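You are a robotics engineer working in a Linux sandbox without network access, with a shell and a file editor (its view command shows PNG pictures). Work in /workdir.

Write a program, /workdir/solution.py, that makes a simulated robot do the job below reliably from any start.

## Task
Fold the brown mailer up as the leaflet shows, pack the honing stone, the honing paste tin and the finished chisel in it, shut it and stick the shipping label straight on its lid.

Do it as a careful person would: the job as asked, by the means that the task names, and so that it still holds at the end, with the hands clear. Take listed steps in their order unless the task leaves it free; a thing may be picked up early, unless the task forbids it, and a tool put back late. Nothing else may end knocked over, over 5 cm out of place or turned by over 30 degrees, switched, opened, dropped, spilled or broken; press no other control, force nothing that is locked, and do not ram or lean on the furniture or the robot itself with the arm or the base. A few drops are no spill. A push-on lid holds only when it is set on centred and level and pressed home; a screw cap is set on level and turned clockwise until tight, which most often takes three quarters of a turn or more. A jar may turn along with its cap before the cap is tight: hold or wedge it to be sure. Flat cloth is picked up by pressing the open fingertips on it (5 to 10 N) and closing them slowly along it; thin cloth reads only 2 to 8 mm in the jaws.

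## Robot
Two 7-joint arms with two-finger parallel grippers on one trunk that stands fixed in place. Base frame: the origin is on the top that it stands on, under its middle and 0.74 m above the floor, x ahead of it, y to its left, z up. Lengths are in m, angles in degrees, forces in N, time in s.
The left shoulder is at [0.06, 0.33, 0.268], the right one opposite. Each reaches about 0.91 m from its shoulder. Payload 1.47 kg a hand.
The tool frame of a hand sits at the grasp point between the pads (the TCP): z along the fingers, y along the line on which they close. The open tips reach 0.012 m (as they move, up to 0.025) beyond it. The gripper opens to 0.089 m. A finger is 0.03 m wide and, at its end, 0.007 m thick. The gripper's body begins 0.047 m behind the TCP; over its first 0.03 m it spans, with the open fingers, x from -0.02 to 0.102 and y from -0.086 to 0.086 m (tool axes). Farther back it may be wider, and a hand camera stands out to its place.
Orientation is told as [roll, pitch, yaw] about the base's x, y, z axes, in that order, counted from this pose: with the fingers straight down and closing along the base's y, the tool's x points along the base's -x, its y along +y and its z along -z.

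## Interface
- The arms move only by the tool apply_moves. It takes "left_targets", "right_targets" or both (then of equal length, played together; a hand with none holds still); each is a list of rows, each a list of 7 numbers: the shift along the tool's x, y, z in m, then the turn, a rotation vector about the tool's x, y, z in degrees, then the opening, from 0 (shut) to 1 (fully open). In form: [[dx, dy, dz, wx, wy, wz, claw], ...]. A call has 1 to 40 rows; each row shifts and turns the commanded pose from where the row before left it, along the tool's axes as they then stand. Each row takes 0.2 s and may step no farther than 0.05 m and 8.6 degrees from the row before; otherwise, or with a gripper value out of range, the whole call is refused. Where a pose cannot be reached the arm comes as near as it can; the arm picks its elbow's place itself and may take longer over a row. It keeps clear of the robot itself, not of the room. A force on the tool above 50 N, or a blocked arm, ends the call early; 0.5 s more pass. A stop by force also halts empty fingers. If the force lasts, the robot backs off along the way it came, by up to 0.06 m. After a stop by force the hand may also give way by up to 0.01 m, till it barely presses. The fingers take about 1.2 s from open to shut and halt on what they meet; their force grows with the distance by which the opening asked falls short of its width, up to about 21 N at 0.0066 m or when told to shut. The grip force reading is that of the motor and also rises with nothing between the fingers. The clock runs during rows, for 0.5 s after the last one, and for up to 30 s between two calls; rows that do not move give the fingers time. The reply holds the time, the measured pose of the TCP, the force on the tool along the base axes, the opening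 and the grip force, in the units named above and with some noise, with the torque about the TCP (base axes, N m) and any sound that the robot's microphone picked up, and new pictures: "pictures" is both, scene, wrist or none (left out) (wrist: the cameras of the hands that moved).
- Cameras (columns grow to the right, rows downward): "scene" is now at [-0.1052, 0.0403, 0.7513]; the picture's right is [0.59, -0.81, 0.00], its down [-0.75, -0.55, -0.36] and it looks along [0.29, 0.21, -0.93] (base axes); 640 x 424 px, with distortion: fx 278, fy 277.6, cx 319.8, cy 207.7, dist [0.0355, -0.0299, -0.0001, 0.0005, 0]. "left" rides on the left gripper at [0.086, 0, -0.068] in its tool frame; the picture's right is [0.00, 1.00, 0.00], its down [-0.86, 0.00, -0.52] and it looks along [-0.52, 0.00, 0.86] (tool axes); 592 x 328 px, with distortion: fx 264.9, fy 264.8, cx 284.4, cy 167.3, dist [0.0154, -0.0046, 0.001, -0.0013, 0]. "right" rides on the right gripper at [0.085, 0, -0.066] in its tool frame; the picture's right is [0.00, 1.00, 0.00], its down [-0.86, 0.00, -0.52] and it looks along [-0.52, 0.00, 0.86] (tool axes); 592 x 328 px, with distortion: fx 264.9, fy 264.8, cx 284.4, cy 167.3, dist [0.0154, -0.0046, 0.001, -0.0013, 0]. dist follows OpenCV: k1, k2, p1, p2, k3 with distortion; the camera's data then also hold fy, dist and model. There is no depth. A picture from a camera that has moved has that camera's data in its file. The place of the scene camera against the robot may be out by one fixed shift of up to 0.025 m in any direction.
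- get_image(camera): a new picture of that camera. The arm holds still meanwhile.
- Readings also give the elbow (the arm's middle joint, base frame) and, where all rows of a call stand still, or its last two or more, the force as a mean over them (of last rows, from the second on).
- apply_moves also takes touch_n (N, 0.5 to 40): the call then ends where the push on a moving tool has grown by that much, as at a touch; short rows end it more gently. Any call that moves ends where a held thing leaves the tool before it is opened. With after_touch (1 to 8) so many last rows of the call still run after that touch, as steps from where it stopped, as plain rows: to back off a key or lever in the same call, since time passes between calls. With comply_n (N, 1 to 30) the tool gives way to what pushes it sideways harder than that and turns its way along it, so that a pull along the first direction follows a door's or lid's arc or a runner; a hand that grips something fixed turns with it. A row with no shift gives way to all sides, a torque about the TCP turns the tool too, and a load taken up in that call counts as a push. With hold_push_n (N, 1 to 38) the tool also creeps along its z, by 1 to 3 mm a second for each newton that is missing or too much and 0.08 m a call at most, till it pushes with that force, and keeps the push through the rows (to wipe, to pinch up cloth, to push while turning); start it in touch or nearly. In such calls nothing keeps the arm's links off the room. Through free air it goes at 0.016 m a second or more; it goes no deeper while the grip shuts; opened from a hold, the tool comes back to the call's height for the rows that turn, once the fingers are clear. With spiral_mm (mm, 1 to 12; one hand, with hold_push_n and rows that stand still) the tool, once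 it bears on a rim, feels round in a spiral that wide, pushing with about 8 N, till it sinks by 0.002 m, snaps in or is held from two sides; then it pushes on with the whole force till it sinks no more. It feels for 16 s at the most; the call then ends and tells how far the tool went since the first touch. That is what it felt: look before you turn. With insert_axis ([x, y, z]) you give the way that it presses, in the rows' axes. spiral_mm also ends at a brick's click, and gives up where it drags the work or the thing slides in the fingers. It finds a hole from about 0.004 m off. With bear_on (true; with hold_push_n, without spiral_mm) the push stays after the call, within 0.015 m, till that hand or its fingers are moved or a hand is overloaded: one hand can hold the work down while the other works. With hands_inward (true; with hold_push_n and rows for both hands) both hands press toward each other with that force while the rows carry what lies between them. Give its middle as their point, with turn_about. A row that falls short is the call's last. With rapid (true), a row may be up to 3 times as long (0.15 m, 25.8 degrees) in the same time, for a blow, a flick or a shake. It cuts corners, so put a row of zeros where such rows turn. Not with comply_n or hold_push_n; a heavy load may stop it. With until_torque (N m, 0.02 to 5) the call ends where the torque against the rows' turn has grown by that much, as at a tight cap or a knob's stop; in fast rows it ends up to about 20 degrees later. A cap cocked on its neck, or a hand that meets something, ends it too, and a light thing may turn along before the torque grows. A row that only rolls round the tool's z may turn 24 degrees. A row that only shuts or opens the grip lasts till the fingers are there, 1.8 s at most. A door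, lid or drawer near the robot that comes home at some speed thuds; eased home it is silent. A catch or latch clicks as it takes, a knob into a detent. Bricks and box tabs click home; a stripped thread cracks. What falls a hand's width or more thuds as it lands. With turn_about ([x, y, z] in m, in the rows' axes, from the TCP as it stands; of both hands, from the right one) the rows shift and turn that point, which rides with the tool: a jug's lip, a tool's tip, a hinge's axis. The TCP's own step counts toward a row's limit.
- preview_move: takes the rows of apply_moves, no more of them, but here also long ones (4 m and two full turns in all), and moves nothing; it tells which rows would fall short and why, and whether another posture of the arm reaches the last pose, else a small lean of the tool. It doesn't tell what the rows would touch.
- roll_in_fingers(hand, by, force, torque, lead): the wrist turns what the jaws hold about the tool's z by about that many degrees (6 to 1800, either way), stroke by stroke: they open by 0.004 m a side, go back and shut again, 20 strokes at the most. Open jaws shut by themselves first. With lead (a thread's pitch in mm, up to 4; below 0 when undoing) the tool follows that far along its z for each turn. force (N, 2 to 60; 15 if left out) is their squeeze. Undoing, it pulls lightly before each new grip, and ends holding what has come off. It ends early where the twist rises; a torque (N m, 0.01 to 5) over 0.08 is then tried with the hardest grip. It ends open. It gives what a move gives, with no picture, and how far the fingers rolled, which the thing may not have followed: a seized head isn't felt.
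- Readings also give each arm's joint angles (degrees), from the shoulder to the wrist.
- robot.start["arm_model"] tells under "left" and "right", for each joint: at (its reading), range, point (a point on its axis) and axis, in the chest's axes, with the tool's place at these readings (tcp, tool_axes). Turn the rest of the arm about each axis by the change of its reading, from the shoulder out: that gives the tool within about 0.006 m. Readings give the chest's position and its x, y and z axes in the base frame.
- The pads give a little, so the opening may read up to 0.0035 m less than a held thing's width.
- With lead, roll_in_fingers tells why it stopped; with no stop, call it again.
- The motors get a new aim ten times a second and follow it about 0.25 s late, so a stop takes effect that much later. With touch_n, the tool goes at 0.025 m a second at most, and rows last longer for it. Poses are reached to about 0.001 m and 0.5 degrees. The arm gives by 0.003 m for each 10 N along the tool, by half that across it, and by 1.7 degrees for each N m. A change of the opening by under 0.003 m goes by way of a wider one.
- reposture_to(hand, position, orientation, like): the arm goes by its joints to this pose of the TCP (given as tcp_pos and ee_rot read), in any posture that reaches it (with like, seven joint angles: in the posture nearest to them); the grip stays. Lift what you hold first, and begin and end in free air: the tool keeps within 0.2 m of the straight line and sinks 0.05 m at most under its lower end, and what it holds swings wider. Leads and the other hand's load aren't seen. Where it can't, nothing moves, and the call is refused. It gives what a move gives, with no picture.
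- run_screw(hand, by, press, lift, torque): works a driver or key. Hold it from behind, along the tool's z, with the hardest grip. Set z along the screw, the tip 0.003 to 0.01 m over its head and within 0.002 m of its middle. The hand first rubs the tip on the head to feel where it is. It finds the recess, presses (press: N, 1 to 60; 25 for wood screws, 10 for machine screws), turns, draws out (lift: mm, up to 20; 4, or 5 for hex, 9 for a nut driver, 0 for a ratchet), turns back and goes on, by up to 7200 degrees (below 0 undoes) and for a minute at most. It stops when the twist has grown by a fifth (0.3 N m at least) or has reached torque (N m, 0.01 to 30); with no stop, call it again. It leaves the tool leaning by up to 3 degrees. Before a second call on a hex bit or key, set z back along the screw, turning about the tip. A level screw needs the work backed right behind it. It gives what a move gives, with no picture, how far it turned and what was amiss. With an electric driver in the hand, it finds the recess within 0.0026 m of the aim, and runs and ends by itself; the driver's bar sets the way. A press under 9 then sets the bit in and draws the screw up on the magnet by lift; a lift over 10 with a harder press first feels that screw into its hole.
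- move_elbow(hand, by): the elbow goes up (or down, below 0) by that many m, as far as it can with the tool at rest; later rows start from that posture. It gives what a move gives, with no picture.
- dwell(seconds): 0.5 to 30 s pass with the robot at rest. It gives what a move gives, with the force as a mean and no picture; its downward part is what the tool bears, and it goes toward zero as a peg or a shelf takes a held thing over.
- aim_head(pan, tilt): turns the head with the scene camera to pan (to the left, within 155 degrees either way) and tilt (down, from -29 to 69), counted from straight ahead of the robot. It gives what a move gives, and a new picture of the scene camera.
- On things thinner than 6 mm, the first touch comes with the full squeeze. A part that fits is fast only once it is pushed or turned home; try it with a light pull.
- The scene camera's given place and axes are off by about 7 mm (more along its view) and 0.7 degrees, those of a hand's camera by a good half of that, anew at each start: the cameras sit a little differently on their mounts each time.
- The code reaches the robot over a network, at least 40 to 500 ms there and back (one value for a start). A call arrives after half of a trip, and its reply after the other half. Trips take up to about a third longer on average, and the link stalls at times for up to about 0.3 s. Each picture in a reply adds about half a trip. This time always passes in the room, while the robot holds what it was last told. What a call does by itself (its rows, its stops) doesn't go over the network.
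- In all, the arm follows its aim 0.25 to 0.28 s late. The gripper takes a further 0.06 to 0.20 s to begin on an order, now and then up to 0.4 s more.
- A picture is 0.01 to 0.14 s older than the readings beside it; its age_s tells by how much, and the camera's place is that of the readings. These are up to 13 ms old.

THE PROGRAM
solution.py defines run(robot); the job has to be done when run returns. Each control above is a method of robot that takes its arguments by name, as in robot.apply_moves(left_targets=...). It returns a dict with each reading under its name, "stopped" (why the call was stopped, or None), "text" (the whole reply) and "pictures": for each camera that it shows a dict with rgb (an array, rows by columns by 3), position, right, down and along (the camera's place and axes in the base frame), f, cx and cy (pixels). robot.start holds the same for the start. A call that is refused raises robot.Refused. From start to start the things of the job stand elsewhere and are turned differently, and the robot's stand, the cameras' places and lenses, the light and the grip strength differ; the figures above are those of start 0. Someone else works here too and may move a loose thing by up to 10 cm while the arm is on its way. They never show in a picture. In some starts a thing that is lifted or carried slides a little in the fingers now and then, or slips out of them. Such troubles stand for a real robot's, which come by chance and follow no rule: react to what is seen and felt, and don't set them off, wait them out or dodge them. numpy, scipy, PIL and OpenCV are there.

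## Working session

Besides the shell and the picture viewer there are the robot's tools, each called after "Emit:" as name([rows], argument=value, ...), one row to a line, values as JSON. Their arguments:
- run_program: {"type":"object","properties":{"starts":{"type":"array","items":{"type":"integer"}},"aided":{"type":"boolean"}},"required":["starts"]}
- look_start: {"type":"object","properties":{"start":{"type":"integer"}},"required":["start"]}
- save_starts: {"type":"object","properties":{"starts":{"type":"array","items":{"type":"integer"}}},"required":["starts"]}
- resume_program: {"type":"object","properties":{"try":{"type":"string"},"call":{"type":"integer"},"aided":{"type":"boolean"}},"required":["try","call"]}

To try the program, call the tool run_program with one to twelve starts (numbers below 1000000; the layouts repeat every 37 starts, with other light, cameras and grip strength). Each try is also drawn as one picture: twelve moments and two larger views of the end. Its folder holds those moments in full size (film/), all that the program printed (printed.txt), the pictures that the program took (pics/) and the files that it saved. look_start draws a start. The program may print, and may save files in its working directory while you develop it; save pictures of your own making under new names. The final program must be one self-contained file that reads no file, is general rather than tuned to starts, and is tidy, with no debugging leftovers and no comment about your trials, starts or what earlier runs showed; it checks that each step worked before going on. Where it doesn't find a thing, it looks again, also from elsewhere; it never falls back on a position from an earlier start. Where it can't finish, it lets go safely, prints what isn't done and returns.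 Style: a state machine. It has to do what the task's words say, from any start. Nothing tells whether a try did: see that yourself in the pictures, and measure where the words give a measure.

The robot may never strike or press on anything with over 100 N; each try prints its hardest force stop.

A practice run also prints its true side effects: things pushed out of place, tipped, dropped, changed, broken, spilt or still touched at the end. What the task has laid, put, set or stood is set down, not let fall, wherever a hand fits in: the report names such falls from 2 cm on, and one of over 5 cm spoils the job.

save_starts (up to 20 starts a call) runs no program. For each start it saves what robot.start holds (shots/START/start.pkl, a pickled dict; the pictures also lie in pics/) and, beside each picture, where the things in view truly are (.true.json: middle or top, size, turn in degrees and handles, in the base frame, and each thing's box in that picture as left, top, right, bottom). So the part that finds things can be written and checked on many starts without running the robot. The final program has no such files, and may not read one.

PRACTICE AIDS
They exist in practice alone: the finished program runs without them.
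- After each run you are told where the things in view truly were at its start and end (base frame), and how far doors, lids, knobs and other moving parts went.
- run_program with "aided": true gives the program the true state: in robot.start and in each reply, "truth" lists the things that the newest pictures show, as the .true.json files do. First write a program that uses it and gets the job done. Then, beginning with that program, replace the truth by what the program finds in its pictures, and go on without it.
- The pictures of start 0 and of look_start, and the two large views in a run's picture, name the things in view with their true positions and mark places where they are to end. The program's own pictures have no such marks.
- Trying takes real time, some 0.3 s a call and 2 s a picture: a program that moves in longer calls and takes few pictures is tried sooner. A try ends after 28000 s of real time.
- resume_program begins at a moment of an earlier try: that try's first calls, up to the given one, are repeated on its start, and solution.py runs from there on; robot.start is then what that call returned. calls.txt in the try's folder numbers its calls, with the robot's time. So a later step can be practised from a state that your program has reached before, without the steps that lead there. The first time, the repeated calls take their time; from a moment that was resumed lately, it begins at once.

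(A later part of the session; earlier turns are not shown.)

```bash
cd /workdir; cat src/a_core.py src/ab_arm.py
```

```text
import re

import cv2
import numpy as np
from scipy import ndimage, optimize, spatial
from scipy.spatial.transform import Rotation

HANDS = ("left", "right")
EX, EY, UP = np.eye(3)
SPAN = 0.089                        # full opening of a gripper
HOME_AXES = np.diag([-1.0, 1.0, -1.0])
SHOULDER = {"left": np.array([0.06, 0.33, 0.268]), "right": np.array([0.06, -0.33, 0.268])}
STILL = [(None,)]                   # a waypoint that stays where it is


class Failed(Exception):
    """A step could not be done, or its check showed that it did not work."""


class NoWay(Failed):
    """No free way was found for a hand."""


# ---------------------------------------------------------------- geometry

def vec(*values):
    return np.array(values, float)


def unit(v):
    return np.asarray(v, float) / np.linalg.norm(v)


def turn(axis, degrees):
    return Rotation.from_rotvec(np.radians(degrees) * unit(axis)).as_matrix()


def sin(degrees):
    return np.sin(np.radians(degrees))


def cos(degrees):
    return np.cos(np.radians(degrees))


def heading(v):
    return float(np.degrees(np.arctan2(v[1], v[0])))


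def wrap(degrees, period=360.0):
    return (degrees + period / 2) % period - period / 2


def angle_between(a, b):
    return np.degrees(Rotation.from_matrix(a.T @ b).magnitude())


def keyframes(table, count):
    """Evenly spaced rows between the rows of a table."""
    table = np.array(table, float)
    at = np.linspace(0, len(table) - 1, count)
    return np.stack([np.interp(at, np.arange(len(table)), column) for column in table.T], 1)


def level(degrees):
    """The level direction with that heading."""
    return vec(cos(degrees), sin(degrees), 0)


def framed(x, z):
    return np.stack([x, np.cross(z, x), z], 1)


def tool_axes(camera_side, lean_to=None, lean=0.0):
    """Fingers down, camera toward camera_side, then the wrist leaned toward lean_to."""
    axes = framed(level(heading(camera_side)), -UP)
    return axes if lean_to is None else turn(np.cross(UP, lean_to), lean) @ axes


def tip_reach(grip):
    """How far the fingertips stand beyond the TCP at this opening."""
    return np.interp(grip, [0, .12, .25, .38, .5, .62, .75, .88, 1],
                     [24.3, 24.9, 25.1, 24.8, 23.8, 22.1, 19.6, 16.2, 12.3]) / 1000


def tip_offset(axes, grip, side=None):
    """From the TCP to midway between the tips, or to the pad's end of the finger that lies toward side."""
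    across = 0.0 if side is None else np.sign(axes[:, 1] @ side) * grip * SPAN / 2
    return axes @ vec(0, across, tip_reach(grip))


def tip_at(point, axes, grip, side=None):
    """The waypoint that puts that tip at point."""
    return point - tip_offset(axes, grip, side), axes, grip


def moved(waypoint, by):
    return waypoint[0] + by, *waypoint[1:]


def backed(waypoint, by):
    """That waypoint, drawn back along the fingers."""
    return moved(waypoint, -by * waypoint[1][:, 2])


def turned(waypoint, pivot, rotation):
    return pivot + rotation @ (waypoint[0] - pivot), rotation @ waypoint[1], *waypoint[2:]


def view(target, bearing, distance, slant):
    """The waypoint at which a hand's camera looks at target from that bearing, slant degrees off the vertical."""
    axes = tool_axes(level(bearing), level(bearing), slant - 31)
    eye = target + distance * (sin(slant) * level(bearing) + cos(slant) * UP)
    return eye - axes @ vec(0.086, 0, -0.068), axes, None


def parked(hand):
    """Well out to its side, a hand looks down on that part of the table."""
    return view(vec(0.2, 0.48 * side_of(hand), 0), 25 * side_of(hand), 0.46, 38)


def hand_points(grip):
    """Points on the fingers and the body of a hand, in its tool frame."""
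    half, reach = grip * SPAN * 500, tip_reach(grip) * 1000
    finger = [(x, half + y, s) for x in (-15, -5, 5, 15) for y in (0, 6) for s in range(0, 39, 2)]
    back = [(half + 13, s) for s in range(8, 49, 2)] + [(half + 13 + 3.5 * k, 48 + k) for k in range(1, 11)]
    finger += [(x, y, s) for x in (-7, 7) for y, s in back + [(half + 48, 65), (half + 48, 72)]]
    points = [(x, side * y, reach - s) for x, y, s in finger for side in (1, -1)]
    for xs, y, zs in (((-28, 37), 52, (-46, -156)), ((-55, -30), 18, (-81, -118)), ((72, 115), 20, (-64, -101))):
        points += [(x, across, z) for x in np.linspace(*xs, 4) for across in np.linspace(-y, y, 5) for z in np.linspace(*zs, 6)]
    return np.array(points) / 1000


def other(hand):
    return "right" if hand == "left" else "left"


def side_of(hand):
    return 1 if hand == "left" else -1


def near_hand(side):
    """The hand on that side of the mailer."""
    return "left" if side > 0 else "right"


# ---------------------------------------------------------------- the arms

def column(x, y, radius, top):
    return np.array([(x + radius * cos(a), y + radius * sin(a), z)
                     for a in range(0, 360, 30) for z in np.arange(0, top, 0.025)])


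TRUNK = np.vstack([column(-0.014, 0, 0.055, 0.6)] + [column(*SHOULDER[hand][:2], 0.063, 0.33) for hand in HANDS])
LEAFLET = np.array([(-0.52 - 0.4 * z, y, z) for y in np.arange(-0.5, 0.51, 0.04) for z in np.arange(0, 0.3, 0.04)])
BACK_PANEL = -0.71                  # these two are counted from the table's front edge
HAND_BALLS, UPPER_ARM_BALLS = 16, 6


def trunk_gap(points):
    """How far points are from the feet of the mast and the arms."""
    feet = np.array([(-0.014, 0, 0.055), (*SHOULDER["left"][:2], 0.063), (*SHOULDER["right"][:2], 0.063)])
    return (np.linalg.norm(points[..., None, :2] - feet[:, :2], axis=-1) - feet[:, 2]).min(-1)


def hand_balls(grip):
    """Balls that enclose a hand: centre in its tool frame and radius."""
    half = grip * SPAN / 2
    pairs = [(0, half + 0.004, 0.012, 0.017), (0, half + 0.009, -0.015, 0.017), (0, half + 0.035, -0.045, 0.02),
             (0, 0.022, -0.07, 0.038), (0, 0.018, -0.125, 0.04)]
    return np.array(pairs + [(x, -y, z, r) for x, y, z, r in pairs]
                    + [(-0.04, 0, -0.1, 0.027), (0.094, 0, -0.082, 0.03), (0.06, 0, -0.105, 0.015),
                       (0, 0, -0.175, 0.045), (0, 0, -0.225, 0.045), (0, 0, -0.262, 0.045)])


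def balls_gap(first, second):
    """The least distance between two sets of balls, each (centres, radii), for every posture."""
    apart = np.linalg.norm(first[0][..., :, None, :] - second[0][..., None, :, :], axis=-1)
    return (apart - first[1][:, None] - second[1]).min((-2, -1))


class Arm:
    """The joints of one arm, from the robot's model of it. Angles are in radians, many postures at a time."""

    def __init__(self, hand, start):
        model, chest = start["arm_model"][hand], vec(*start["chest position"])
        self.hand, self.zero, self.limits = hand, np.radians(model["at"]), np.radians(model["range"])
        self.points, self.directions = np.array(model["point"]) + chest, np.array([unit(axis) for axis in model["axis"]])
        self.tcp, self.axes = np.array(model["tcp"]) + chest, np.array(model["tool_axes"]).T
        self.crosses = np.array([np.cross(np.eye(3), axis) for axis in self.directions])

    def chain(self, joints):
        """The tool's place and axes, and a point and the direction of each joint's axis."""
        change = (joints - self.zero)[..., None, None]
        turns = np.eye(3) + np.sin(change) * self.crosses + (1 - np.cos(change)) * (self.crosses @ self.crosses)
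        points, directions = np.empty((2, len(joints), 7, 3))
        rotation, shift = np.eye(3), 0
        for k in range(7):
            points[:, k], directions[:, k] = rotation @ self.points[k] + shift, rotation @ self.directions[k]
            rotation = rotation @ turns[:, k]
            shift = points[:, k] - rotation @ self.points[k]
        return rotation @ self.tcp + shift, rotation @ self.axes, points, directions

    def step(self, joints, positions, axes, free):
        """The least change of the joints toward these poses, as the robot picks it, and how far off they were."""
        at, now, points, directions = self.chain(joints)
        error = np.hstack([positions - at, 0.15 * np.cross(now, axes, axis=-2).sum(-1)])
        jacobian = np.concatenate([np.cross(directions, at[:, None] - points), 0.3 * directions], 2) * np.asarray(free)[..., None]
        change = (jacobian @ np.linalg.solve(jacobian.transpose(0, 2, 1) @ jacobian + 1e-4 * np.eye(6), error[..., None]))[..., 0]
        return change / np.maximum(1, np.abs(change).max(1, keepdims=True) / 0.5), np.linalg.norm(error, axis=1)

    def follow(self, joints, poses):
        """From each of these postures: it and those that the arm goes through on the poses, and which poses it reaches."""
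        postures, reached = [joints], []
        for position, axes, *_ in poses:
            for _ in range(8):
                change, off = self.step(joints, position[None], axes[None], np.ones(7))
                free = (joints + change > self.limits[:, 0]) & (joints + change < self.limits[:, 1])
                if not free.all():
                    change = self.step(joints, position[None], axes[None], free)[0]
                joints = np.clip(joints + change, *self.limits.T)
                if off.max() < 0.004:
                    break
            postures.append(joints)
            reached.append(off < 0.004)
        return np.stack(postures, 1), np.stack(reached, 1)

    def natural(self, positions, axes, swivel=0.0):
        """The elbow-up postures for these poses, with the upper arm turned by swivel, and how far each falls short."""
        knees = positions - 0.247 * axes[..., 2] - SHOULDER[self.hand]
        joints = np.tile(np.radians(vec(0, -10, 0, 120, 0, 70, 0)), (len(positions), 1))
        joints[:, 2] = np.radians(swivel)
        joints[:, 0] = np.arctan2(knees[:, 1], knees[:, 0]) * self.directions[0, 2] - joints[:, 2]
        for _ in range(12):
            _, now, _, directions = self.chain(joints)
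            joints[:, 6] += np.arctan2((np.cross(now, axes, axis=-2).sum(-1) * directions[:, 6]).sum(1),
                                       (now * axes)[..., :2].sum((1, 2)))
            change, off = self.step(joints, positions, axes, vec(1, 1, 0, 1, 1, 1, 1))
            joints += change
            joints[:, :6] = np.clip(joints[:, :6], *self.limits[:6].T)
        joints[:, 6] = wrap(joints[:, 6], 2 * np.pi)
        return joints, off

    def sample(self, ends, count):
        """Postures with the hand somewhere about and above its places in these two, the nearer ones first."""
        chance, (places, axes) = np.random.default_rng(0), self.chain(ends)[:2]
        scatter, part = np.linspace(0.3, 1, count)[:, None], np.clip(chance.uniform(-0.6, 1.6, (count, 1)), 0, 1)
        places = places[0] + (places[1] - places[0]) * part + scatter * chance.normal((0.04, 0, 0.08), 0.13, (count, 3))
        places[:, 2] = np.clip(places[:, 2], 0.06, 0.4)
        leans = Rotation.from_rotvec(scatter * chance.normal(0, 0.3, (count, 3))).as_matrix()
        joints = self.natural(places, leans @ axes[part[:, 0].round().astype(int)], chance.normal(0, 15, count))[0]
        joints[:, 6] = np.interp(chance.uniform(-0.7, 1.7, count), (0, 1), ends[:, 6])
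        return joints

    def stops(self, first, last):
        """The postures to stop at on the straight way, so that the hand's path bows little between them."""
        places = self.chain(np.linspace(first, last, 12))[0]
        bow = np.linalg.norm(places - np.linspace(places[0], places[-1], 12), axis=1).max()
        if bow < 0.14 and places[:, 2].min() > places[[0, -1], 2].min() - 0.03:
            return [last]
        return self.stops(first, (first + last) / 2) + self.stops((first + last) / 2, last)

    def balls(self, joints, grip):
        """Balls (centres, radii) that enclose the hand, then the arm from its wrist up to its shoulder."""
        at, axes, points, directions = self.chain(joints)
        shoulder, arm_end, elbow, wrist = points[:, 1], points[:, 2], points[:, 3], points[:, 4]
        forearm, aside = side_of(self.hand) * directions[:, 4], side_of(self.hand) * directions[:, 5]
        links = [(wrist, 0.05), (wrist + 0.05 * aside, 0.042), (wrist + 0.05 * aside + 0.07 * forearm, 0.035)]
        links += [(wrist + back * forearm, 0.05) for back in (0.14, 0.21, 0.27, 0.33)]
        links += [(elbow + side * 0.045 * directions[:, 3], 0.06) for side in (1, -1)]
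        links += [(shoulder + (arm_end - shoulder) * part, 0.06) for part in (0.8, 0.55, 0.3)]
        links += [(shoulder + side * 0.055 * directions[:, 1], 0.06) for side in (1, -1)]
        links += [(shoulder + (arm_end - shoulder) * 0.25 - side_of(self.hand) * 0.07 * directions[:, 1], 0.05)]
        hand = hand_balls(grip)
        centres = np.concatenate([at[:, None] + hand[:, :3] @ axes.transpose(0, 2, 1), np.stack([c for c, _ in links], 1)], 1)
        return centres, np.r_[hand[:, 3], [radius for _, radius in links]]

    def ease(self, joints, balls, edge):
        """How far postures are from the back panel and the table, from folding up the arm and from its stops."""
        centres, radii = balls[0][:, HAND_BALLS:], balls[1][HAND_BALLS:]
        stops = np.minimum(joints - self.limits[:, 0], self.limits[:, 1] - joints).min(1)
        return np.min([(centres[..., 0] - radii).min(1) - edge - BACK_PANEL, (centres[..., 2] - radii).min(1) - 0.04,
                       np.linalg.norm(centres[:, 0] - SHOULDER[self.hand], axis=1) - 0.15, 0.25 * stops - 0.01], axis=0)
```

```bash
cd /workdir; cat src/ac_rig.py src/b_mailer.py
```

```text
# ---------------------------------------------------------------- moving

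MARGINS = vec(0.035, 0.02, 0.018, 0.0)          # that an arm keeps in free air: see Rig.gaps
JOINT_WEIGHTS = vec(30, 30, 20, 25, 15, 15, 6)   # steps to the radian, when a way is looked over
LEAST_GAPS = vec(-0.012, -1, -0.018, -0.02)     # and at its work; the balls are larger than the arm


def rows_of(start, waypoints, step, swing):
    """One pose per row. A waypoint is (position, axes, grip); what is left out or None stays."""
    (position, axes, grip), poses = start, []
    for waypoint in waypoints:
        given = (*waypoint, None, None)[:3]
        goal, goal_axes, grip = (old if new is None else new for new, old in zip(given, (position, axes, grip)))
        spin = Rotation.from_matrix(axes.T @ goal_axes).as_rotvec()
        rows = max(np.linalg.norm(goal - position) / step, np.degrees(np.linalg.norm(spin)) / swing)
        rows = max(1, int(np.ceil(rows - 1e-6)))
        for part in np.arange(1, rows + 1) / rows:
            poses.append((position + (goal - position) * part, axes @ Rotation.from_rotvec(spin * part).as_matrix(), grip))
        position, axes = goal, goal_axes
    return poses


class Rig:
    """The robot, with the commanded pose of each hand kept in the base frame."""

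    def __init__(self, robot):
        self.robot = robot
        self.reply = robot.start
        self.arms = {hand: Arm(hand, robot.start) for hand in HANDS}
        self.aim, self.grip = {}, {}
        self.loaded = set()         # hands whose commanded pose has crept away in a force-controlled move
        self.load = {hand: np.zeros((0, 3)) for hand in HANDS}      # points of what a hand carries, in its tool frame
        self.edge = 0.5             # of the table, ahead of the robot
        self.keep_off()
        for hand in HANDS:
            self.resync(hand)
            self.grip[hand] = float(np.clip(self.width(hand) / SPAN, 0, 1))

    def call(self, name, **arguments):
        self.reply = {**self.reply, **getattr(self.robot, name)(**arguments)}
        return self.reply

    def pose(self, hand):
        axes = Rotation.from_euler("xyz", self.reply[hand + "_ee_rot"], degrees=True).as_matrix()
        return vec(*self.reply[hand + "_tcp_pos"]), axes @ HOME_AXES

    def joints(self, hand):
        return np.radians(self.reply[hand + "_joint angles"])

    def balls(self, hand):
        return self.arms[hand].balls(self.joints(hand)[None], self.width(hand) / SPAN)

    def width(self, hand):
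        return self.reply[hand + "_gripper_width"]

    def force(self, hand):
        return vec(*self.reply[hand + "_wrist_force"])

    def tip(self, hand, side=None):
        position, axes = self.pose(hand)
        return position + tip_offset(axes, self.width(hand) / SPAN, side)

    def resync(self, hand):
        self.aim[hand] = self.pose(hand)

    def play(self, paths, step=0.045, swing=8.4, carrying=False, **options):
        """Runs waypoints for one or both hands. Returns why the move ended early, or None.
        Card that slips off the fingers ends it only when they are carrying."""
        plans = {hand: rows_of((*self.aim[hand], self.grip[hand]), path, step, swing) for hand, path in paths.items()}
        length = max(len(plan) for plan in plans.values())
        for hand, plan in plans.items():
            self.check(hand, plan)
        for plan in plans.values():
            plan += plan[-1:] * (length - len(plan))
        for first in range(0, length, 40):
            targets = {}
            for hand, plan in plans.items():
                rows = targets[hand + "_targets"] = []
                for goal, goal_axes, grip in plan[first:first + 40]:
                    position, axes = self.aim[hand]
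                    spin = np.degrees(Rotation.from_matrix(axes.T @ goal_axes).as_rotvec())
                    rows.append([float(v) for v in (*(axes.T @ (goal - position)), *spin, grip)])
                    self.aim[hand], self.grip[hand] = (goal, goal_axes), grip
            reply = self.call("apply_moves", **targets, **options)
            short = np.array(re.findall(r"short by ([\d.]+) m and ([\d.]+) degrees", reply["text"]), float).reshape(-1, 2)
            reason = reply["stopped"] or ("out of reach" if (short > (0.006, 6)).any() else None)
            for hand in plans:
                if "hold_push_n" in options:
                    self.loaded.add(hand)
                if reason or len(short) or hand in self.loaded:
                    self.resync(hand)
                if "hold_push_n" not in options:
                    self.loaded.discard(hand)
            if reason and "held thing left" in reason and not carrying:
                row = re.search(r"row (\d+)", reason)
                rest = first + int(row[1]) - 1 if row else min(first + 40, length) - 1
                return self.play({hand: plan[rest:] for hand, plan in plans.items()}, step, swing, **options)
            if reason:
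                return reason
        return None

    def check(self, hand, poses):
        """Refuses poses on which the arm would come to harm."""
        postures, reached = self.arms[hand].follow(self.joints(hand)[None], poses)
        if not reached.all():
            raise NoWay("a pose is out of the " + hand + " arm's reach")
        gaps = self.gaps(hand, postures[0], poses[-1][2])
        if (gaps.min(0) < np.minimum(gaps[0] - 0.004, LEAST_GAPS)).any():
            self.why = gaps[0], gaps.min(0)  #DEBUG
            raise NoWay("the " + hand + " arm has no room for a move")

    def together(self, paths, **options):
        """As play, where nothing but a touch that was asked for may end the move. Tells whether one did."""
        reason = self.play(paths, **options)
        if reason and "changed by as much as was asked" not in reason:
            raise Failed("a move ended early: " + reason)
        return bool(reason)

    def move(self, hand, waypoints, **options):
        return self.together({hand: waypoints}, **options)

    def shift(self, hand, by, grip=None, **options):
        return self.move(hand, [(self.aim[hand][0] + by, None, grip)], **options)

    def set_grip(self, hand, grip):
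        return self.move(hand, [(None, None, grip)])

    def withdraw(self, hand, by):
        """Draws a hand back along its fingers, or as nearly so as the arm can."""
        back = -self.aim[hand][1][:, 2]
        for direction, part in ((back, 1), (back + UP, 1), (UP, 1), (back, 0.5), (UP, 0.5)):
            try:
                return self.shift(hand, part * by * unit(direction))
            except NoWay:
                continue
        return None

    def travel(self, hand, goal, then=(), carrying=False):
        """Brings a hand to goal through free air, in a posture from which it can go on along the waypoints then."""
        start = (*self.aim[hand], self.grip[hand])
        goal = rows_of(start, [goal], 9, 360)[-1]
        lifted, first = self.clear_of(hand, self.joints(hand), start)
        for posture in self.postures_for(hand, goal, then):
            hover, last = self.clear_of(hand, posture, goal)
            way = self.way_between(hand, first, last)
            if way is not None:
                break
        else:
            raise NoWay("no free way was found for the " + hand + " hand")
        if lifted is not start:
            self.move(hand, [lifted], carrying=carrying)
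        way = np.vstack([self.arms[hand].stops(a, b) for a, b in zip(way, way[1:])])
        places, axes = self.arms[hand].chain(way)[:2]
        places[-1], axes[-1] = hover[:2]
        for posture, pose in zip(way, zip(places, axes)):
            self.swing(hand, posture, pose, carrying)
        if hover is not goal or goal[2] != start[2]:
            self.move(hand, [hover, goal], carrying=carrying)

    def swing(self, hand, posture, pose, carrying):
        """Goes straight to a posture, joint by joint."""
        orientation = Rotation.from_matrix(pose[1] @ HOME_AXES).as_euler("xyz", degrees=True)
        for _ in range(2):
            try:
                reason = self.call("reposture_to", hand=hand, position=pose[0].tolist(), orientation=orientation.tolist(),
                                   like=np.degrees(posture).tolist())["stopped"]
            except self.robot.Refused as refusal:
                raise NoWay("the " + hand + " arm refused a move: " + str(refusal)) from None
            self.loaded.discard(hand)
            self.aim[hand] = self.pose(hand) if reason else pose
            if not reason:
                return
            if carrying or "held thing left" not in reason:
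                break
        raise Failed("a move ended early: " + reason)

    def postures_for(self, hand, goal, then):
        """The postures in which the arm can take a pose and the waypoints after it; the roomiest first."""
        arm, swivels = self.arms[hand], vec(0, 25, -25, 50, -50)
        joints, off = arm.natural(np.tile(goal[0], (5, 1)), np.tile(goal[1], (5, 1, 1)), swivels)
        postures, reached = arm.follow(joints, [goal] + rows_of(goal, then, 0.06, 15))
        gaps = np.array([self.gaps(hand, row[1:], goal[2]).min(0) for row in postures])
        room = np.minimum(gaps - MARGINS, 0.02)[:, [0, 2, 3]].sum(1) - 0.0001 * np.abs(swivels)
        fit = reached.all(1) & (off < 0.003) & (gaps >= LEAST_GAPS + 0.004).all(1)
        return [postures[k, 1] for k in np.argsort(-room) if fit[k]][:2]

    def clear_of(self, hand, posture, pose):
        """The nearest pose above or behind this one in which the hand has room all round, and its posture."""
        options = []
        for direction in (UP, -pose[1][:, 2], unit(UP + 2 * side_of(hand) * EY)):
            poses = [pose] + [(pose[0] + by * direction, *pose[1:]) for by in np.arange(0.015, 0.22, 0.015)]
            (postures,), (reached,) = self.arms[hand].follow(posture[None], poses)
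            gaps = np.minimum(*(self.gaps(hand, postures[1:], grip) for grip in (pose[2], self.grip[hand])))
            fit = np.logical_and.accumulate(reached & (gaps >= np.minimum(gaps[0] - 0.002, LEAST_GAPS + 0.004)).all(1))
            room = np.where(fit, np.minimum(gaps - MARGINS, 0.005) @ vec(0.5, 1, 0.5, 0) - 0.0004 * np.arange(len(gaps)), -1)
            end = room.argmax()
            options.append((room[end] + 3 * gaps[:end + 1, 1].min(), poses[end], postures[end + 1]))
        return max(options, key=lambda option: option[0])[1:]

    def way_between(self, hand, first, last):
        """Postures from first to last, with room for the arm on the straight way from each to the next; or None.
        Trees of such ways are grown from both ends till they meet."""
        arm, ends = self.arms[hand], np.array([first, last])
        end_places, end_gaps = arm.chain(ends)[0], self.gaps(hand, ends, self.grip[hand])

        def farthest(a, b):
            """How far the arm gets on the way from a to b."""
            postures = np.linspace(a, b, int(np.abs(b - a) @ JOINT_WEIGHTS) + 3)
            away = 0.15 * np.linalg.norm(arm.chain(postures)[0][:, None] - end_places, axis=2)
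            needed = np.minimum(MARGINS, (end_gaps - 0.005 + away[..., None]).min(1))
            free = (self.gaps(hand, postures, self.grip[hand]) >= needed).all(1)
            return b if free.all() else postures[max(0, free.argmin() - 3)]

        def grow(tree, toward):
            branch = tree[np.linalg.norm((np.array([way[-1] for way in tree]) - toward) * JOINT_WEIGHTS, axis=1).argmin()]
            end = farthest(branch[-1], toward)
            if np.abs(end - branch[-1]).max() < 0.05 and end is not toward:
                return branch
            tree.append(branch + [end])
            return tree[-1]

        if farthest(first, last) is last:
            return [first, last]
        trees = [[first]], [[last]]
        for number, posture in enumerate(arm.sample(ends, 400)):
            way = grow(trees[number % 2], posture)
            rest = grow(trees[1 - number % 2], way[-1])
            if rest[-1] is way[-1]:
                way = (way + rest[-2::-1])[::-1 if number % 2 else 1]
                for at in range(len(way)):
                    seen = (k for k in range(len(way) - 1, at + 1, -1) if farthest(way[at], way[k]) is way[k])
                    del way[at + 1:next(seen, at + 1)]
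                return way
        return None

    def lift_elbow(self, hand):
        """Brings up an elbow that has sunk to one side, while the hand stays."""
        arm, (position, axes) = self.arms[hand], self.pose(hand)
        postures = np.vstack([self.joints(hand), arm.natural(position[None], axes[None])[0]])
        sunk = np.diff(arm.chain(postures)[2][:, 3, 2])[0]
        gaps = self.gaps(hand, postures, self.grip[hand])
        if sunk > 0.008 and (gaps[1] > np.minimum(gaps[0], MARGINS) - 0.002).all():
            self.call("move_elbow", hand=hand, by=float(sunk))

    def gaps(self, hand, postures, grip):
        """For each posture, as in MARGINS: the arm's distance from the other one, the hand's and the arm's from what
        stands about, and its ease."""
        arm = self.arms[hand]
        centres, radii = balls = arm.balls(postures, grip)
        places, axes = arm.chain(postures)[:2]
        centres = np.concatenate([places[:, None] + self.load[hand] @ axes.transpose(0, 2, 1), centres], 1)
        radii, split = np.r_[np.full(len(self.load[hand]), 0.015), radii], len(self.load[hand]) + HAND_BALLS
        about = self.obstacles.query(centres[:, :-UPPER_ARM_BALLS], distance_upper_bound=0.15)[0]
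        about = np.minimum(about, centres[:, :-UPPER_ARM_BALLS, 2]) - radii[:-UPPER_ARM_BALLS]
        return np.stack([balls_gap((centres, radii), self.balls(other(hand))), about[:, :split].min(1), about[:, split:].min(1),
                         arm.ease(postures, balls, self.edge)], 1)

    def surroundings(self, *point_sets):
        return spatial.cKDTree(np.vstack([TRUNK, LEAFLET + self.edge * EX, *point_sets]))

    def keep_off(self, *point_sets):
        self.obstacles = self.surroundings(*point_sets)

    def push(self, hand, waypoints, direction, force, **options):
        """Runs waypoints while the hand keeps up a force along direction."""
        axis = [float(v) for v in self.aim[hand][1].T @ unit(direction)]
        return self.move(hand, waypoints, hold_push_n=force, insert_axis=axis, **options)

    def press(self, hand, force, bias=0.0):
        """From just above a surface: down to the touch, then a push that lasts while the other hand works.
        The arm pushes askew at first; that is taken out, but for the sideways force bias."""
        if not self.shift(hand, -0.03 * UP, touch_n=4, step=0.005):
            raise Failed("nothing was felt under the holding hand")
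        self.push(hand, STILL * 4, -UP, force, bear_on=True)
        for _ in range(2):
            askew = self.force(hand) * vec(1, 1, 0) + bias
            if np.linalg.norm(askew) > 2:
                self.push(hand, [(self.aim[hand][0] + 0.00055 * askew,)] + STILL * 2, -UP, force, bear_on=True)


# ---------------------------------------------------------------- the mailer

CARD = 0.003
FRONT, BACK, LID, TUCK = 0.0615, -0.0617, -0.125, -0.243        # creases of the flat blank, along its x
EAR, SIDE, TOP, INNER, WING = 0.1049, 0.1083, 0.1713, 0.1781, 0.097     # and along its y
WALL = 0.063
SIDE_REACH = 0.239
SIDES = (1, -1)


def blank_panels():
    """name: (parent, a point of the crease, the way from it to the free edge, outline), as the blank lies flat.
    Its x runs from the middle of the base to the front wall, its y to the left."""
    def mirrored(half):
        return half + [(x, -y) for x, y in half[::-1]]

    def both_ends(half):
        return half + [(-x, y) for x, y in half[::-1]]

    panels = {"base": (None, None, None, mirrored([(61.5, 108.3), (-61.7, 108.3)])),
              "front": ("base", FRONT * EX, EX, mirrored([(61.5, 104.9), (124.5, 104.9)])),
              "back": ("base", BACK * EX, -EX, mirrored([(-61.7, 104.9), (-125, 104.9)])),
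              "lid": ("back", LID * EX, -EX, mirrored([(-125, 97), (-243, 97)])),
              "tuck": ("lid", TUCK * EX, -EX, mirrored([(-243, 92), (-287, 92), (-300.4, 79)]))}
    ear = [(65, 104.9), (65, 162), (103.5, 162), (121, 143.5), (121, 104.9)]
    for side in SIDES:
        for name, parent, crease, outline in (
                ("front ear", "front", EAR, ear), ("back ear", "back", EAR, [(-x, y) for x, y in ear]),
                ("outer", "base", SIDE, both_ends([(63, 108.3), (63, 171.3)])),
                ("top", ("outer", side), TOP, both_ends([(60, 171.3), (60, 178.1)])),
                ("inner", ("top", side), INNER, both_ends([(58.6, 178.1), (55.6, 239)])),
                ("wing", "lid", WING, [(-125, 97), (-139.5, 125.5), (-177, 150.5), (-218, 150.5), (-239, 97)])):
            panels[name, side] = (parent, side * crease * EY, side * EY, [(x, side * y) for x, y in outline])
    return {name: (*panel[:3], np.array(panel[3]) / 1000) for name, panel in panels.items()}


PANELS = blank_panels()


class Mailer:
    """Where the mailer stands and how far each crease is folded, in degrees."""

    def __init__(self, centre, facing, folds=None):
        self.centre, self.facing = vec(centre[0], centre[1], 0), facing
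        self.x, self.y = vec(cos(facing), sin(facing), 0), vec(-sin(facing), cos(facing), 0)
        self.folds = {name: 0.0 for name in PANELS if name != "base"} | (folds or {})

    def folded(self, folds):
        return Mailer(self.centre, self.facing, self.folds | folds)

    def moved(self, centre, facing):
        return Mailer(centre, facing, self.folds)

    def at(self, x, y, z=0.0):
        return self.centre + x * self.x + y * self.y + z * UP

    def local(self, points):
        return (points - self.centre) @ np.stack([self.x, self.y, UP], 1)

    def frame(self, name):
        """Rotation and shift that take a panel from the flat blank, whose mid-plane is z = 0, to its place."""
        parent, crease, outward, _ = PANELS[name]
        if parent is None:
            return np.stack([self.x, self.y, UP], 1), self.centre + CARD / 2 * UP
        rotation, shift = self.frame(parent)
        fold = turn(np.cross(outward, UP), self.folds[name])
        return rotation @ fold, shift + rotation @ (crease - fold @ crease)

    def on(self, name, x, y, inward=0.0):
        rotation, shift = self.frame(name)
        return rotation @ vec(x, y, inward) + shift

    def against(self, name, x, y, axes, grip=0.0, finger=None, face=-1):
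        """The waypoint at which a hand, or its finger that lies toward finger, just touches a panel's outer (-1)
        or inner (1) face, with the tip beside that place of the panel."""
        rotation, shift = self.frame(name)
        position, points = tip_at(self.on(name, x, y), axes, grip, finger)[0], hand_points(grip)
        if finger is not None:
            points = points[points[:, 1] * (axes[:, 1] @ finger) > 0]
        away = face * rotation[:, 2]
        away = unit(away - max(0, away @ axes[:, 2]) * axes[:, 2])
        local, local_away = (position + points @ axes.T - shift) @ rotation, away @ rotation
        needed = (face * CARD / 2 - local[:, 2]) / local_away[2]
        meets = within(PANELS[name][3], (local + np.outer(needed, local_away))[:, :2])
        return position + needed[meets].max(initial=0) * away, axes, grip

    def points(self, spacing=0.02):
        """Points all over the card."""
        found = []
        for name, (*_, outline) in PANELS.items():
            rotation, shift = self.frame(name)
            found.append(spread(outline, spacing) @ rotation[:, :2].T + shift)
        return np.vstack(found)


def within(outline, points):
    """Which of the points lie in a convex outline."""
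    edges = np.roll(outline, -1, 0) - outline
    away = points[:, None] - outline
    turns = edges[:, 0] * away[..., 1] - edges[:, 1] * away[..., 0]
    return (turns >= 0).all(1) | (turns <= 0).all(1)


def spread(outline, spacing):
    """Points along a convex outline and within it."""
    rim = np.vstack([np.linspace(a, b, int(np.linalg.norm(b - a) / spacing) + 2)[:-1]
                     for a, b in zip(outline, np.roll(outline, -1, 0))])
    middle = outline.mean(0)
    rings = int(np.ptp(outline, axis=0).min() / 2 / spacing) + 1
    return np.vstack([middle + (rim - middle) * part / rings for part in range(1, rings + 1)] + [middle])


def placed(points, poses):
    """Points of a thing at the origin, for each pose (x, y, facing) of it."""
    turns = Rotation.from_euler("z", poses[:, 2:], degrees=True).as_matrix()
    return points @ turns.transpose(0, 2, 1) + (poses * vec(1, 1, 0))[:, None]


def arc(outward, degrees, radius, behind=0.0):
    """From a level crease to a point of its flap, which lay toward outward and is folded up by degrees;
    behind is the distance from the flap's mid-plane toward its outer face."""
    return (radius * cos(degrees) + behind * sin(degrees)) * outward + (radius * sin(degrees) - behind * cos(degrees)) * UP
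```

```bash
cd /workdir; cat src/bb_vision.py pdata.py
```

```text
# ---------------------------------------------------------------- pictures

TABLE_HUE = vec(-0.13, 0.05)        # a hue is (log red/green, log green/blue); the table's green sets the white balance
FEET_BALLS = np.array([(x, y, z, 0.058) for x, y, top in ((-0.014, 0, 0.15), (0.06, 0.33, 0.3), (0.06, -0.33, 0.3))
                       for z in np.arange(0.02, top, 0.04)])


def ramp(values, low, high):
    return np.clip((values - low) / (high - low), 0, 1)


def lookup(layer, pixels):
    """A layer's values between its pixels; nought outside it."""
    flat = np.clip(pixels, -9, 9999).astype(np.float32).reshape(-1, 2)
    rows = np.resize(flat, (len(flat) // 1024 + 1, 1024, 2))
    found = cv2.remap(layer, rows, None, cv2.INTER_LINEAR)
    return found.reshape(-1, *layer.shape[2:])[:len(flat)].reshape(*pixels.shape[:-1], *layer.shape[2:])


class Camera:
    """What has been learnt about one camera: its colour cast, and the shift and turn, in its own axes, by which it
    sits off its given place."""

    def __init__(self, shift_doubt, turn_doubt):
        self.cast, self.offset = None, np.zeros(6)
        self.doubt = np.r_[shift_doubt, np.full(3, np.radians(turn_doubt))]


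class Picture:
    """A picture without distortion or colour cast. Balls (centre, radius) tell where the robot may hide things."""

    def __init__(self, camera, shot, balls):
        self.camera, self.given = camera, (vec(*shot["position"]), np.array([shot["right"], shot["down"], shot["along"]]).T)
        self.focus, self.middle = vec(shot["f"], shot["fy"]), vec(shot["cx"], shot["cy"])
        lens = np.c_[np.vstack([np.diag(self.focus), (0, 0)]), np.r_[self.middle, 1]]
        rgb = cv2.GaussianBlur(cv2.undistort(shot["rgb"], lens, vec(*shot["dist"])).astype(np.float32), (0, 0), 0.6) + 4
        hue, self.light = np.log(rgb[..., :2] / rgb[..., 1:]), rgb.mean(2)
        lit = hue[self.light > 60][::7]
        if camera.cast is None:
            camera.cast = np.median(lit[np.argsort(lit @ (1, -0.5))[:len(lit) // 12]], 0) - TABLE_HUE
        for _ in range(2):
            table = lit[(np.abs(lit - camera.cast - TABLE_HUE) < (0.045, 0.06)).all(1)]
            if len(table) > 1500:
                camera.cast = np.median(table, 0) - TABLE_HUE
        self.hue = (hue - camera.cast).astype(np.float32)
        self.warmth = np.clip(self.hue[..., 0] + 0.5 * self.hue[..., 1], -0.1, 0.24)
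        self.black = ramp(self.light, 62, 48) * ramp(np.abs(self.hue).sum(2), 0.3, 0.18)
        self.layers = np.dstack([self.warmth, np.log(self.light), 1 - self.black])
        self.aim()
        self.robot = np.zeros_like(self.light)
        depths = (balls[:, :3] - self.eye) @ self.axes[:, 2]
        for k in np.argsort(-depths):
            if depths[k] > balls[k, 3] + 0.02:
                radius = self.focus[0] * balls[k, 3] * np.linalg.norm(balls[k, :3] - self.eye) / depths[k] ** 2
                cv2.circle(self.robot, self.project(balls[k, :3]).astype(int).tolist(), int(min(radius, 400)), 1 / depths[k], -1)

    def aim(self):
        position, axes = self.given
        self.eye = position + axes @ self.camera.offset[:3]
        self.axes = axes @ Rotation.from_rotvec(self.camera.offset[3:]).as_matrix()

    def project(self, points):
        local = (points - self.eye) @ self.axes
        return np.where(local[..., 2:] > 0.02, local[..., :2] / np.maximum(local[..., 2:], 0.02) * self.focus + self.middle, -99)

    def on_level(self, pixels, height):
        rays = np.c_[(pixels - self.middle) / self.focus, np.ones(len(pixels))] @ self.axes.T
        return self.eye + rays * (height - self.eye[2]) / np.minimum(rays[:, 2:], -0.01)

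    def shows(self, points):
        """Which points lie in the picture with nothing of the robot before them."""
        pixels = self.project(points)
        inside = ((pixels > 4) & (pixels < np.array(self.light.shape[::-1]) - 5)).all(-1)
        return inside & (lookup(self.robot, pixels) * ((points - self.eye) @ self.axes[:, 2] + 0.01) < 1)


# ---------------------------------------------------------------- fitting the mailer to its edges

NAMES = list(PANELS)
RIM_STEP = 0.008


def rim_samples():
    """Points all along the outline of each panel: their panel, place, and the direction out of the panel."""
    found = []
    for number, (*_, outline) in enumerate(PANELS.values()):
        for a, b in zip(outline, np.roll(outline, -1, 0)):
            out, count = unit((b - a)[::-1] * (1, -1)), round(np.linalg.norm(b - a) / RIM_STEP)
            out *= np.sign(out @ (a - outline.mean(0)))
            found += [(number, *(a + (b - a) * (k + 0.5) / count), 0, *out, 0) for k in range(count)]
    found = np.array(found)
    return found[:, 0].astype(int), found[:, 1:4], found[:, 4:]


def carried_by(name):
    return [] if name == "base" else [name] + carried_by(PANELS[name][0])


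RIM_PANEL, RIM_PLACE, RIM_OUT = rim_samples()
RIDES_ON = np.array([[crease in carried_by(name) for crease in NAMES[1:]] for name in NAMES])
CREASE_PLACE = np.array([PANELS[name][1] for name in NAMES[1:]])
CREASE_AXIS = np.array([np.cross(PANELS[name][2], UP) for name in NAMES[1:]])
FENCES = np.array([np.resize(spatial.ConvexHull(PANELS[name][3]).equations, (12, 3)) for name in NAMES])


class Shape:
    """The panels and rims of a mailer in space."""

    def __init__(self, box):
        self.box = box
        self.turns, self.shifts = (np.array(part) for part in zip(*(box.frame(name) for name in NAMES)))
        turns = self.turns[RIM_PANEL]
        self.rims = (turns @ RIM_PLACE[..., None])[..., 0] + self.shifts[RIM_PANEL]
        self.outs, self.normals = (turns @ RIM_OUT[..., None])[..., 0], turns[..., 2]

    def hides(self, eye, points, beyond):
        """For each point and panel: whether the panel lies between the eye and a little beyond the point."""
        start, rays = ((eye - self.shifts)[:, None] @ self.turns), (points - eye) @ self.turns
        reach = -start[..., 2] / np.where(np.abs(rays[..., 2]) > 1e-9, rays[..., 2], 1e-9)
        hits = start[..., :2] + reach[..., None] * rays[..., :2]
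        inside = (hits @ FENCES[..., :2].transpose(0, 2, 1) + FENCES[:, None, :, 2] < 0.0005).all(2)
        return (inside & (reach > 0) & (reach < 1 + beyond / np.linalg.norm(points - eye, axis=1))).T

    def edges(self, picture, reach, among=True):
        """Looks for each rim that the picture should show, up to reach metres to its sides. Gives the rims' numbers,
        the way across each, how far that way it was found, how well, and how closely that can be told."""
        rays = self.rims - picture.eye
        across = np.cross(np.cross(self.outs, self.normals), rays)
        across *= (np.sign((across * self.outs).sum(1)) / np.linalg.norm(across, axis=1))[:, None]
        rims = self.rims + CARD / 2 * self.normals * np.sign((across * self.normals).sum(1))[:, None]
        seen = np.flatnonzero(picture.shows(rims) & among)
        hidden = self.hides(picture.eye, rims[seen] + 0.003 * across[seen], 0.008)
        hidden[np.arange(len(seen)), RIM_PANEL[seen]] = False
        seen = seen[~hidden.any(1)]
        pixels = picture.project(rims[seen])
        along = picture.project(rims[seen] + 1e-4 * np.cross(self.outs, self.normals)[seen]) - pixels
        along /= np.linalg.norm(along, axis=1, keepdims=True)
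        normal = along[:, ::-1] * (1, -1)
        scale = ((picture.project(rims[seen] + 1e-4 * across[seen]) - pixels) * normal).sum(1) / 1e-4
        normal, scale = normal * np.sign(scale)[:, None], np.abs(scale)
        parts, span = np.linspace(-1, 1, 21 if reach < 0.005 else 41), reach * scale + 1.2
        line = pixels[:, None] + (span[:, None] * parts)[..., None] * normal[:, None]
        inner, outer = (np.mean([lookup(picture.layers, line + (side * normal + aside * along)[:, None]) for aside in (-1.5, 0, 1.5)], 0)
                        for side in (-1.3, 1.3))
        outline = (inner[..., 0] - outer[..., 0]) / 0.2 * ramp(inner[..., 0], 0.05, 0.13)
        overlap = np.abs(inner[..., 1] - outer[..., 1]) / 0.5 * ramp(np.minimum(inner, outer)[..., 0], 0.08, 0.16)
        strength = np.maximum(outline, 0.7 * np.tanh(overlap / 0.7) - 0.1) * outer[..., 2]
        best = (strength * (1 - 0.5 * parts ** 2)).argmax(1)
        quality = np.minimum(strength[np.arange(len(seen)), best], 1) - (inner[..., 0].max(1) < -0.03)
        open_view = np.minimum(inner, outer)[:, len(parts) // 2, 2] > 0.4
        return tuple(part[open_view] for part in (seen, across[seen], span * parts[best] / scale, quality, np.hypot(0.6 / scale, 0.0007)))

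    def support(self, pictures, among=True, reach=0.002):
        """For each panel: how much its rims in the pictures speak for it, and how many of them should be seen."""
        votes = np.zeros((2, len(NAMES)))
        for picture in pictures:
            seen, _, _, quality, _ = self.edges(picture, reach, among)
            votes += [np.bincount(RIM_PANEL[seen], weights, len(NAMES)) for weights in (quality - 0.3, None)]
        return votes

    def slopes(self, seen, across):
        """How far those rims move that way per unit of the mailer's place, heading and folds."""
        rims = self.rims[seen]
        pivots = (self.turns[1:] @ CREASE_PLACE[..., None])[..., 0] + self.shifts[1:]
        axes = (self.turns[1:] @ CREASE_AXIS[..., None])[..., 0]
        folds = (np.cross(axes, rims[:, None] - pivots) * across[:, None]).sum(2) * RIDES_ON[RIM_PANEL[seen]]
        return np.c_[across[:, :2], np.radians(np.c_[np.cross(rims - self.box.centre, across)[:, 2], folds])]


def fit_mailer(box, pictures, doubts, reaches=(0.012, 0.008, 0.005, 0.003, 0.002, 0.002), cameras=()):
    """The mailer that fits the edges in the pictures best and is near this one, by the doubt that is given for each fold.
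    The cameras that are named are moved to fit as well."""
    first = np.r_[box.centre[:2], box.facing, [box.folds[name] for name in NAMES[1:]], np.zeros(6 * len(cameras))]
    doubt = np.concatenate([(0.02, 0.02, 8), [doubts[name] for name in NAMES[1:]], *(camera.doubt for camera in cameras)])
    values, own = first.copy(), len(NAMES) + 2
    values[own:] = np.ravel([camera.offset for camera in cameras])
    for reach in reaches:
        shape, found = Shape(box), []
        for picture in pictures:
            seen, across, off, quality, noise = shape.edges(picture, reach)
            slopes = np.c_[shape.slopes(seen, across), np.zeros((len(seen), 6 * len(cameras)))]
            if cameras:
                at = own + 6 * cameras.index(picture.camera)
                slopes[:, at:at + 6] = -np.c_[across @ picture.axes, np.cross(shape.rims[seen] - picture.eye, across) @ picture.axes]
            found.append((slopes, off, np.maximum(quality - 0.1, 0), np.hypot(noise, 0.15 * reach)))
        slopes, off, quality, noise = (np.concatenate(part) for part in zip(*found))
        change = np.zeros(len(values))
        for _ in range(4):
            weights = 0.25 * quality / (noise ** 2 + 0.4 * (off - slopes @ change) ** 2)
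            change = np.linalg.solve(slopes.T * weights @ slopes + np.diag(doubt ** -2.0),
                                     slopes.T @ (weights * off) + (first - values) / doubt ** 2)
        values += change
        box = Mailer(values[:2], values[2], dict(zip(NAMES[1:], values[3:own])))
        for camera, offset in zip(cameras, values[own:].reshape(-1, 6)):
            camera.offset = offset.copy()
        for picture in pictures:
            picture.aim()
    return box


def template(box, eye):
    """For best_pose: points on the card of a mailer at the origin, and counter-points just round it as seen from eye."""
    shape, points = Shape(box), box.points(0.03)
    around = np.vstack([shape.rims + 0.012 * way for way in (shape.outs, shape.normals, -shape.normals)])
    around = around[(around[:, 2] > 0) & ~np.any([shape.hides(eye, around + shift, 9).any(1) for shift in 0.005 * np.r_[np.eye(3), -np.eye(3)]], 0)]
    around = around[::len(around) // 120 + 1]
    return box.local(np.vstack([points, around])), np.r_[np.full(len(points), 1 / len(points)), np.full(len(around), -0.7 / len(around))]


def best_pose(points, weights, layers, guess, span, step):
    """The place and heading, within span of guess, at which weighted points gather most from layers: pairs of a
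    picture and a layer of it. The search begins in steps of that many metres. Gives the pose and the mean gathered."""
    size = np.linalg.norm(points[:, :2], axis=1).max()
    poses, span = vec(*guess)[None], vec(*span)
    while step > 0.0004:
        steps = vec(step, step, np.degrees(step / size))
        grid = np.stack(np.meshgrid(*(s * np.arange(-(w // s), w // s + 1) for w, s in zip(span + 1e-9, steps))), -1).reshape(-1, 3)
        poses = (poses[:, None] + grid).reshape(-1, 3)
        scores = np.zeros(len(poses))
        for picture, layer in layers:
            blur = max(0.7, 0.5 * step * picture.focus[0] / np.linalg.norm(picture.eye - vec(*guess[:2], 0)))
            layer = cv2.GaussianBlur(layer, (0, 0), blur)
            for at in range(0, len(poses), 2000):
                scores[at:at + 2000] += lookup(layer, picture.project(placed(points, poses[at:at + 2000]))) @ weights
        kept = np.argsort(-scores)[:max(2, len(poses) // 100)]
        poses, span, step = poses[kept], np.minimum(span, steps / 2), step / 2
    return poses[0], scores.max() / np.abs(weights).sum()
"""loads the pictures of a run with their truth, grouped by look"""
import sys;sys.path.insert(0,'/workdir')
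from dev import *
import json
def loadpic(path):
    d=json.load(open(path[:-4]+'.json'))
    for k in ('position','right','down','along','dist'): d[k]=np.array(d[k],float)
    d['rgb']=cv2.imread(path)[:,:,::-1].copy();d['path']=path
    return d
def shots(run):
    S=pickle.load(open(f'/workdir/runs/{run}/shots.pkl','rb'));files=sorted(f for f in glob.glob(f'/workdir/runs/{run}/pics/*.png') if not os.path.basename(f).startswith('000'))
    files=files[-len(S):];out=[]
    for (n,cam,read,things,note),f in zip(S,files):
        assert cam in f,(cam,f)
        out.append(dict(n=n,cam=cam,read=read,things=things,note=note,file=f))
    return out
def groups(run):
    G=[]
    for s in shots(run):
        if G and s['note'][0]!='survey' and len(G[-1])<3 and G[-1][-1]['note'][0]!='survey' and s['n']==G[-1][-1]['n']+1 and s['cam'] not in [t['cam'] for t in G[-1]]: G[-1].append(s)
        else: G.append([s])
    return G
START=pickle.load(open('/workdir/shots/33/start.pkl','rb'));ARMS={h:Arm(h,START) for h in HANDS}
def new_cams(): return {'scene':Camera((.015,.015,.017),.7),**{h:Camera((.003,.003,.005),.4) for h in HANDS}}
def picture(s,cams):
    B=[FEET_BALLS]
    for h in HANDS:
        c,r=ARMS[h].balls(np.radians(s['read'][h+'_joint angles'])[None],s['read'][h+'_gripper_width']/SPAN)
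        B.append(np.c_[c[0],r][HAND_BALLS*(h==s['cam']):])
    sh=loadpic(s['file']);p=Picture(cams[s['cam']],sh,np.vstack(B));p.rgb=cv2.undistort(sh['rgb'],np.array([[sh['f'],0,sh['cx']],[0,sh['fy'],sh['cy']],[0,0,1]]),sh['dist']);return p
def overlay(p,box,k=2,reach=.002):
    im=cv2.resize(p.rgb[:,:,::-1],None,fx=k,fy=k,interpolation=cv2.INTER_CUBIC);sh=Shape(box);seen,ac,off,q,_=sh.edges(p,reach)
    rims=sh.rims[seen]+CARD/2*sh.normals[seen]*np.sign((ac*sh.normals[seen]).sum(1))[:,None]
    for uv,qq in zip(p.project(rims),q): cv2.circle(im,tuple(np.round(((uv+.5)*k-.5)*4).astype(int).tolist()),5,(0,255,0) if qq>.5 else (0,255,255) if qq>.25 else (0,0,255),-1,cv2.LINE_AA,2)
    return im
def card_layer(p): return ((ramp(p.warmth,.08,.18)-ramp(p.warmth,-.02,-.08)-.3*(np.abs(p.warmth-.02)<.05)*(p.robot==0))*(1-p.black)).astype(np.float32)
def calibrate(run,verbose=True):
    G=groups(run);cams=new_cams();S=[g[0] for g in G if g[0]['note'][0]=='survey'];S+=G[len(S)];P=[picture(s,cams) for s in S];true=true_mailer(S[-3]['things'])
    t=time.process_time();pts,W=template(Mailer((0,0),0),UP)
    pose,sc=best_pose(pts,W,[(p,card_layer(p)) for p,s in zip(P,S) if s['cam']=='scene'][:1],(.3,0,0),(.2,.5,180),.04)
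    p2,s2=best_pose(pts,W,[(p,card_layer(p)) for p,s in zip(P,S) if s['cam']!='scene'],pose,(.04,.04,6),.02)
    head=[p for p,s in zip(P,S) if s['cam']=='scene'];cams['scene'].offset[:3]=vec(*(p2-pose)[:2],0)@head[0].axes
    for p in head: p.aim()
    box=fit_mailer(Mailer(p2[:2],p2[2]),P,{n:.01 for n in NAMES},(.012,.012,.008,.005,.003,.002,.002,.002),list(cams.values()))
    if verbose:
        print(run,f'{time.process_time()-t:.1f}s',pose,sc,p2,s2,'err',((box.centre-true.centre)*1e3).round(1),round(box.facing-true.facing,2))
        for k,c in cams.items(): print('  ',k,(c.offset[:3]*1e3).round(1),np.degrees(c.offset[3:]).round(2),c.cast)
    return cams,box,P,S
def cams_of(run):
    run={'068_start33':'067_start33'}.get(run,run);f=f'/tmp/cams_{run}.pkl'
    if not os.path.exists(f): pickle.dump({k:c.__dict__ for k,c in calibrate(run)[0].items()},open(f,'wb'))
    cams=new_cams()
    for k,d in pickle.load(open(f,'rb')).items(): cams[k].__dict__.update(d)
    return cams
def sn(n): return n if isinstance(n,str) else ('+' if n[1]>0 else '-')+''.join(w[0] for w in n[0].split())
def diff(box,true,lim=3):
    d=true.local(box.centre)*1e3
    return f'({d[0]:4.1f},{d[1]:4.1f},{box.facing-true.facing:4.1f}) '+' '.join(f'{sn(n)}:{box.folds[n]:.0f}/{true.folds[n]:.0f}' for n in NAMES[1:] if abs(box.folds[n]-true.folds[n])>lim)
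def looks(run):
    for i,g in enumerate(groups(run)):
        if g[0]['note'][0]=='look':
            _,c,f,folds,exp,busy=g[0]['note'];old=Mailer(c,f,folds);true=old.folded(exp or {})
            for s in g: true=true_mailer(s['things'],true)
            yield i,g,old,exp or {},true
```

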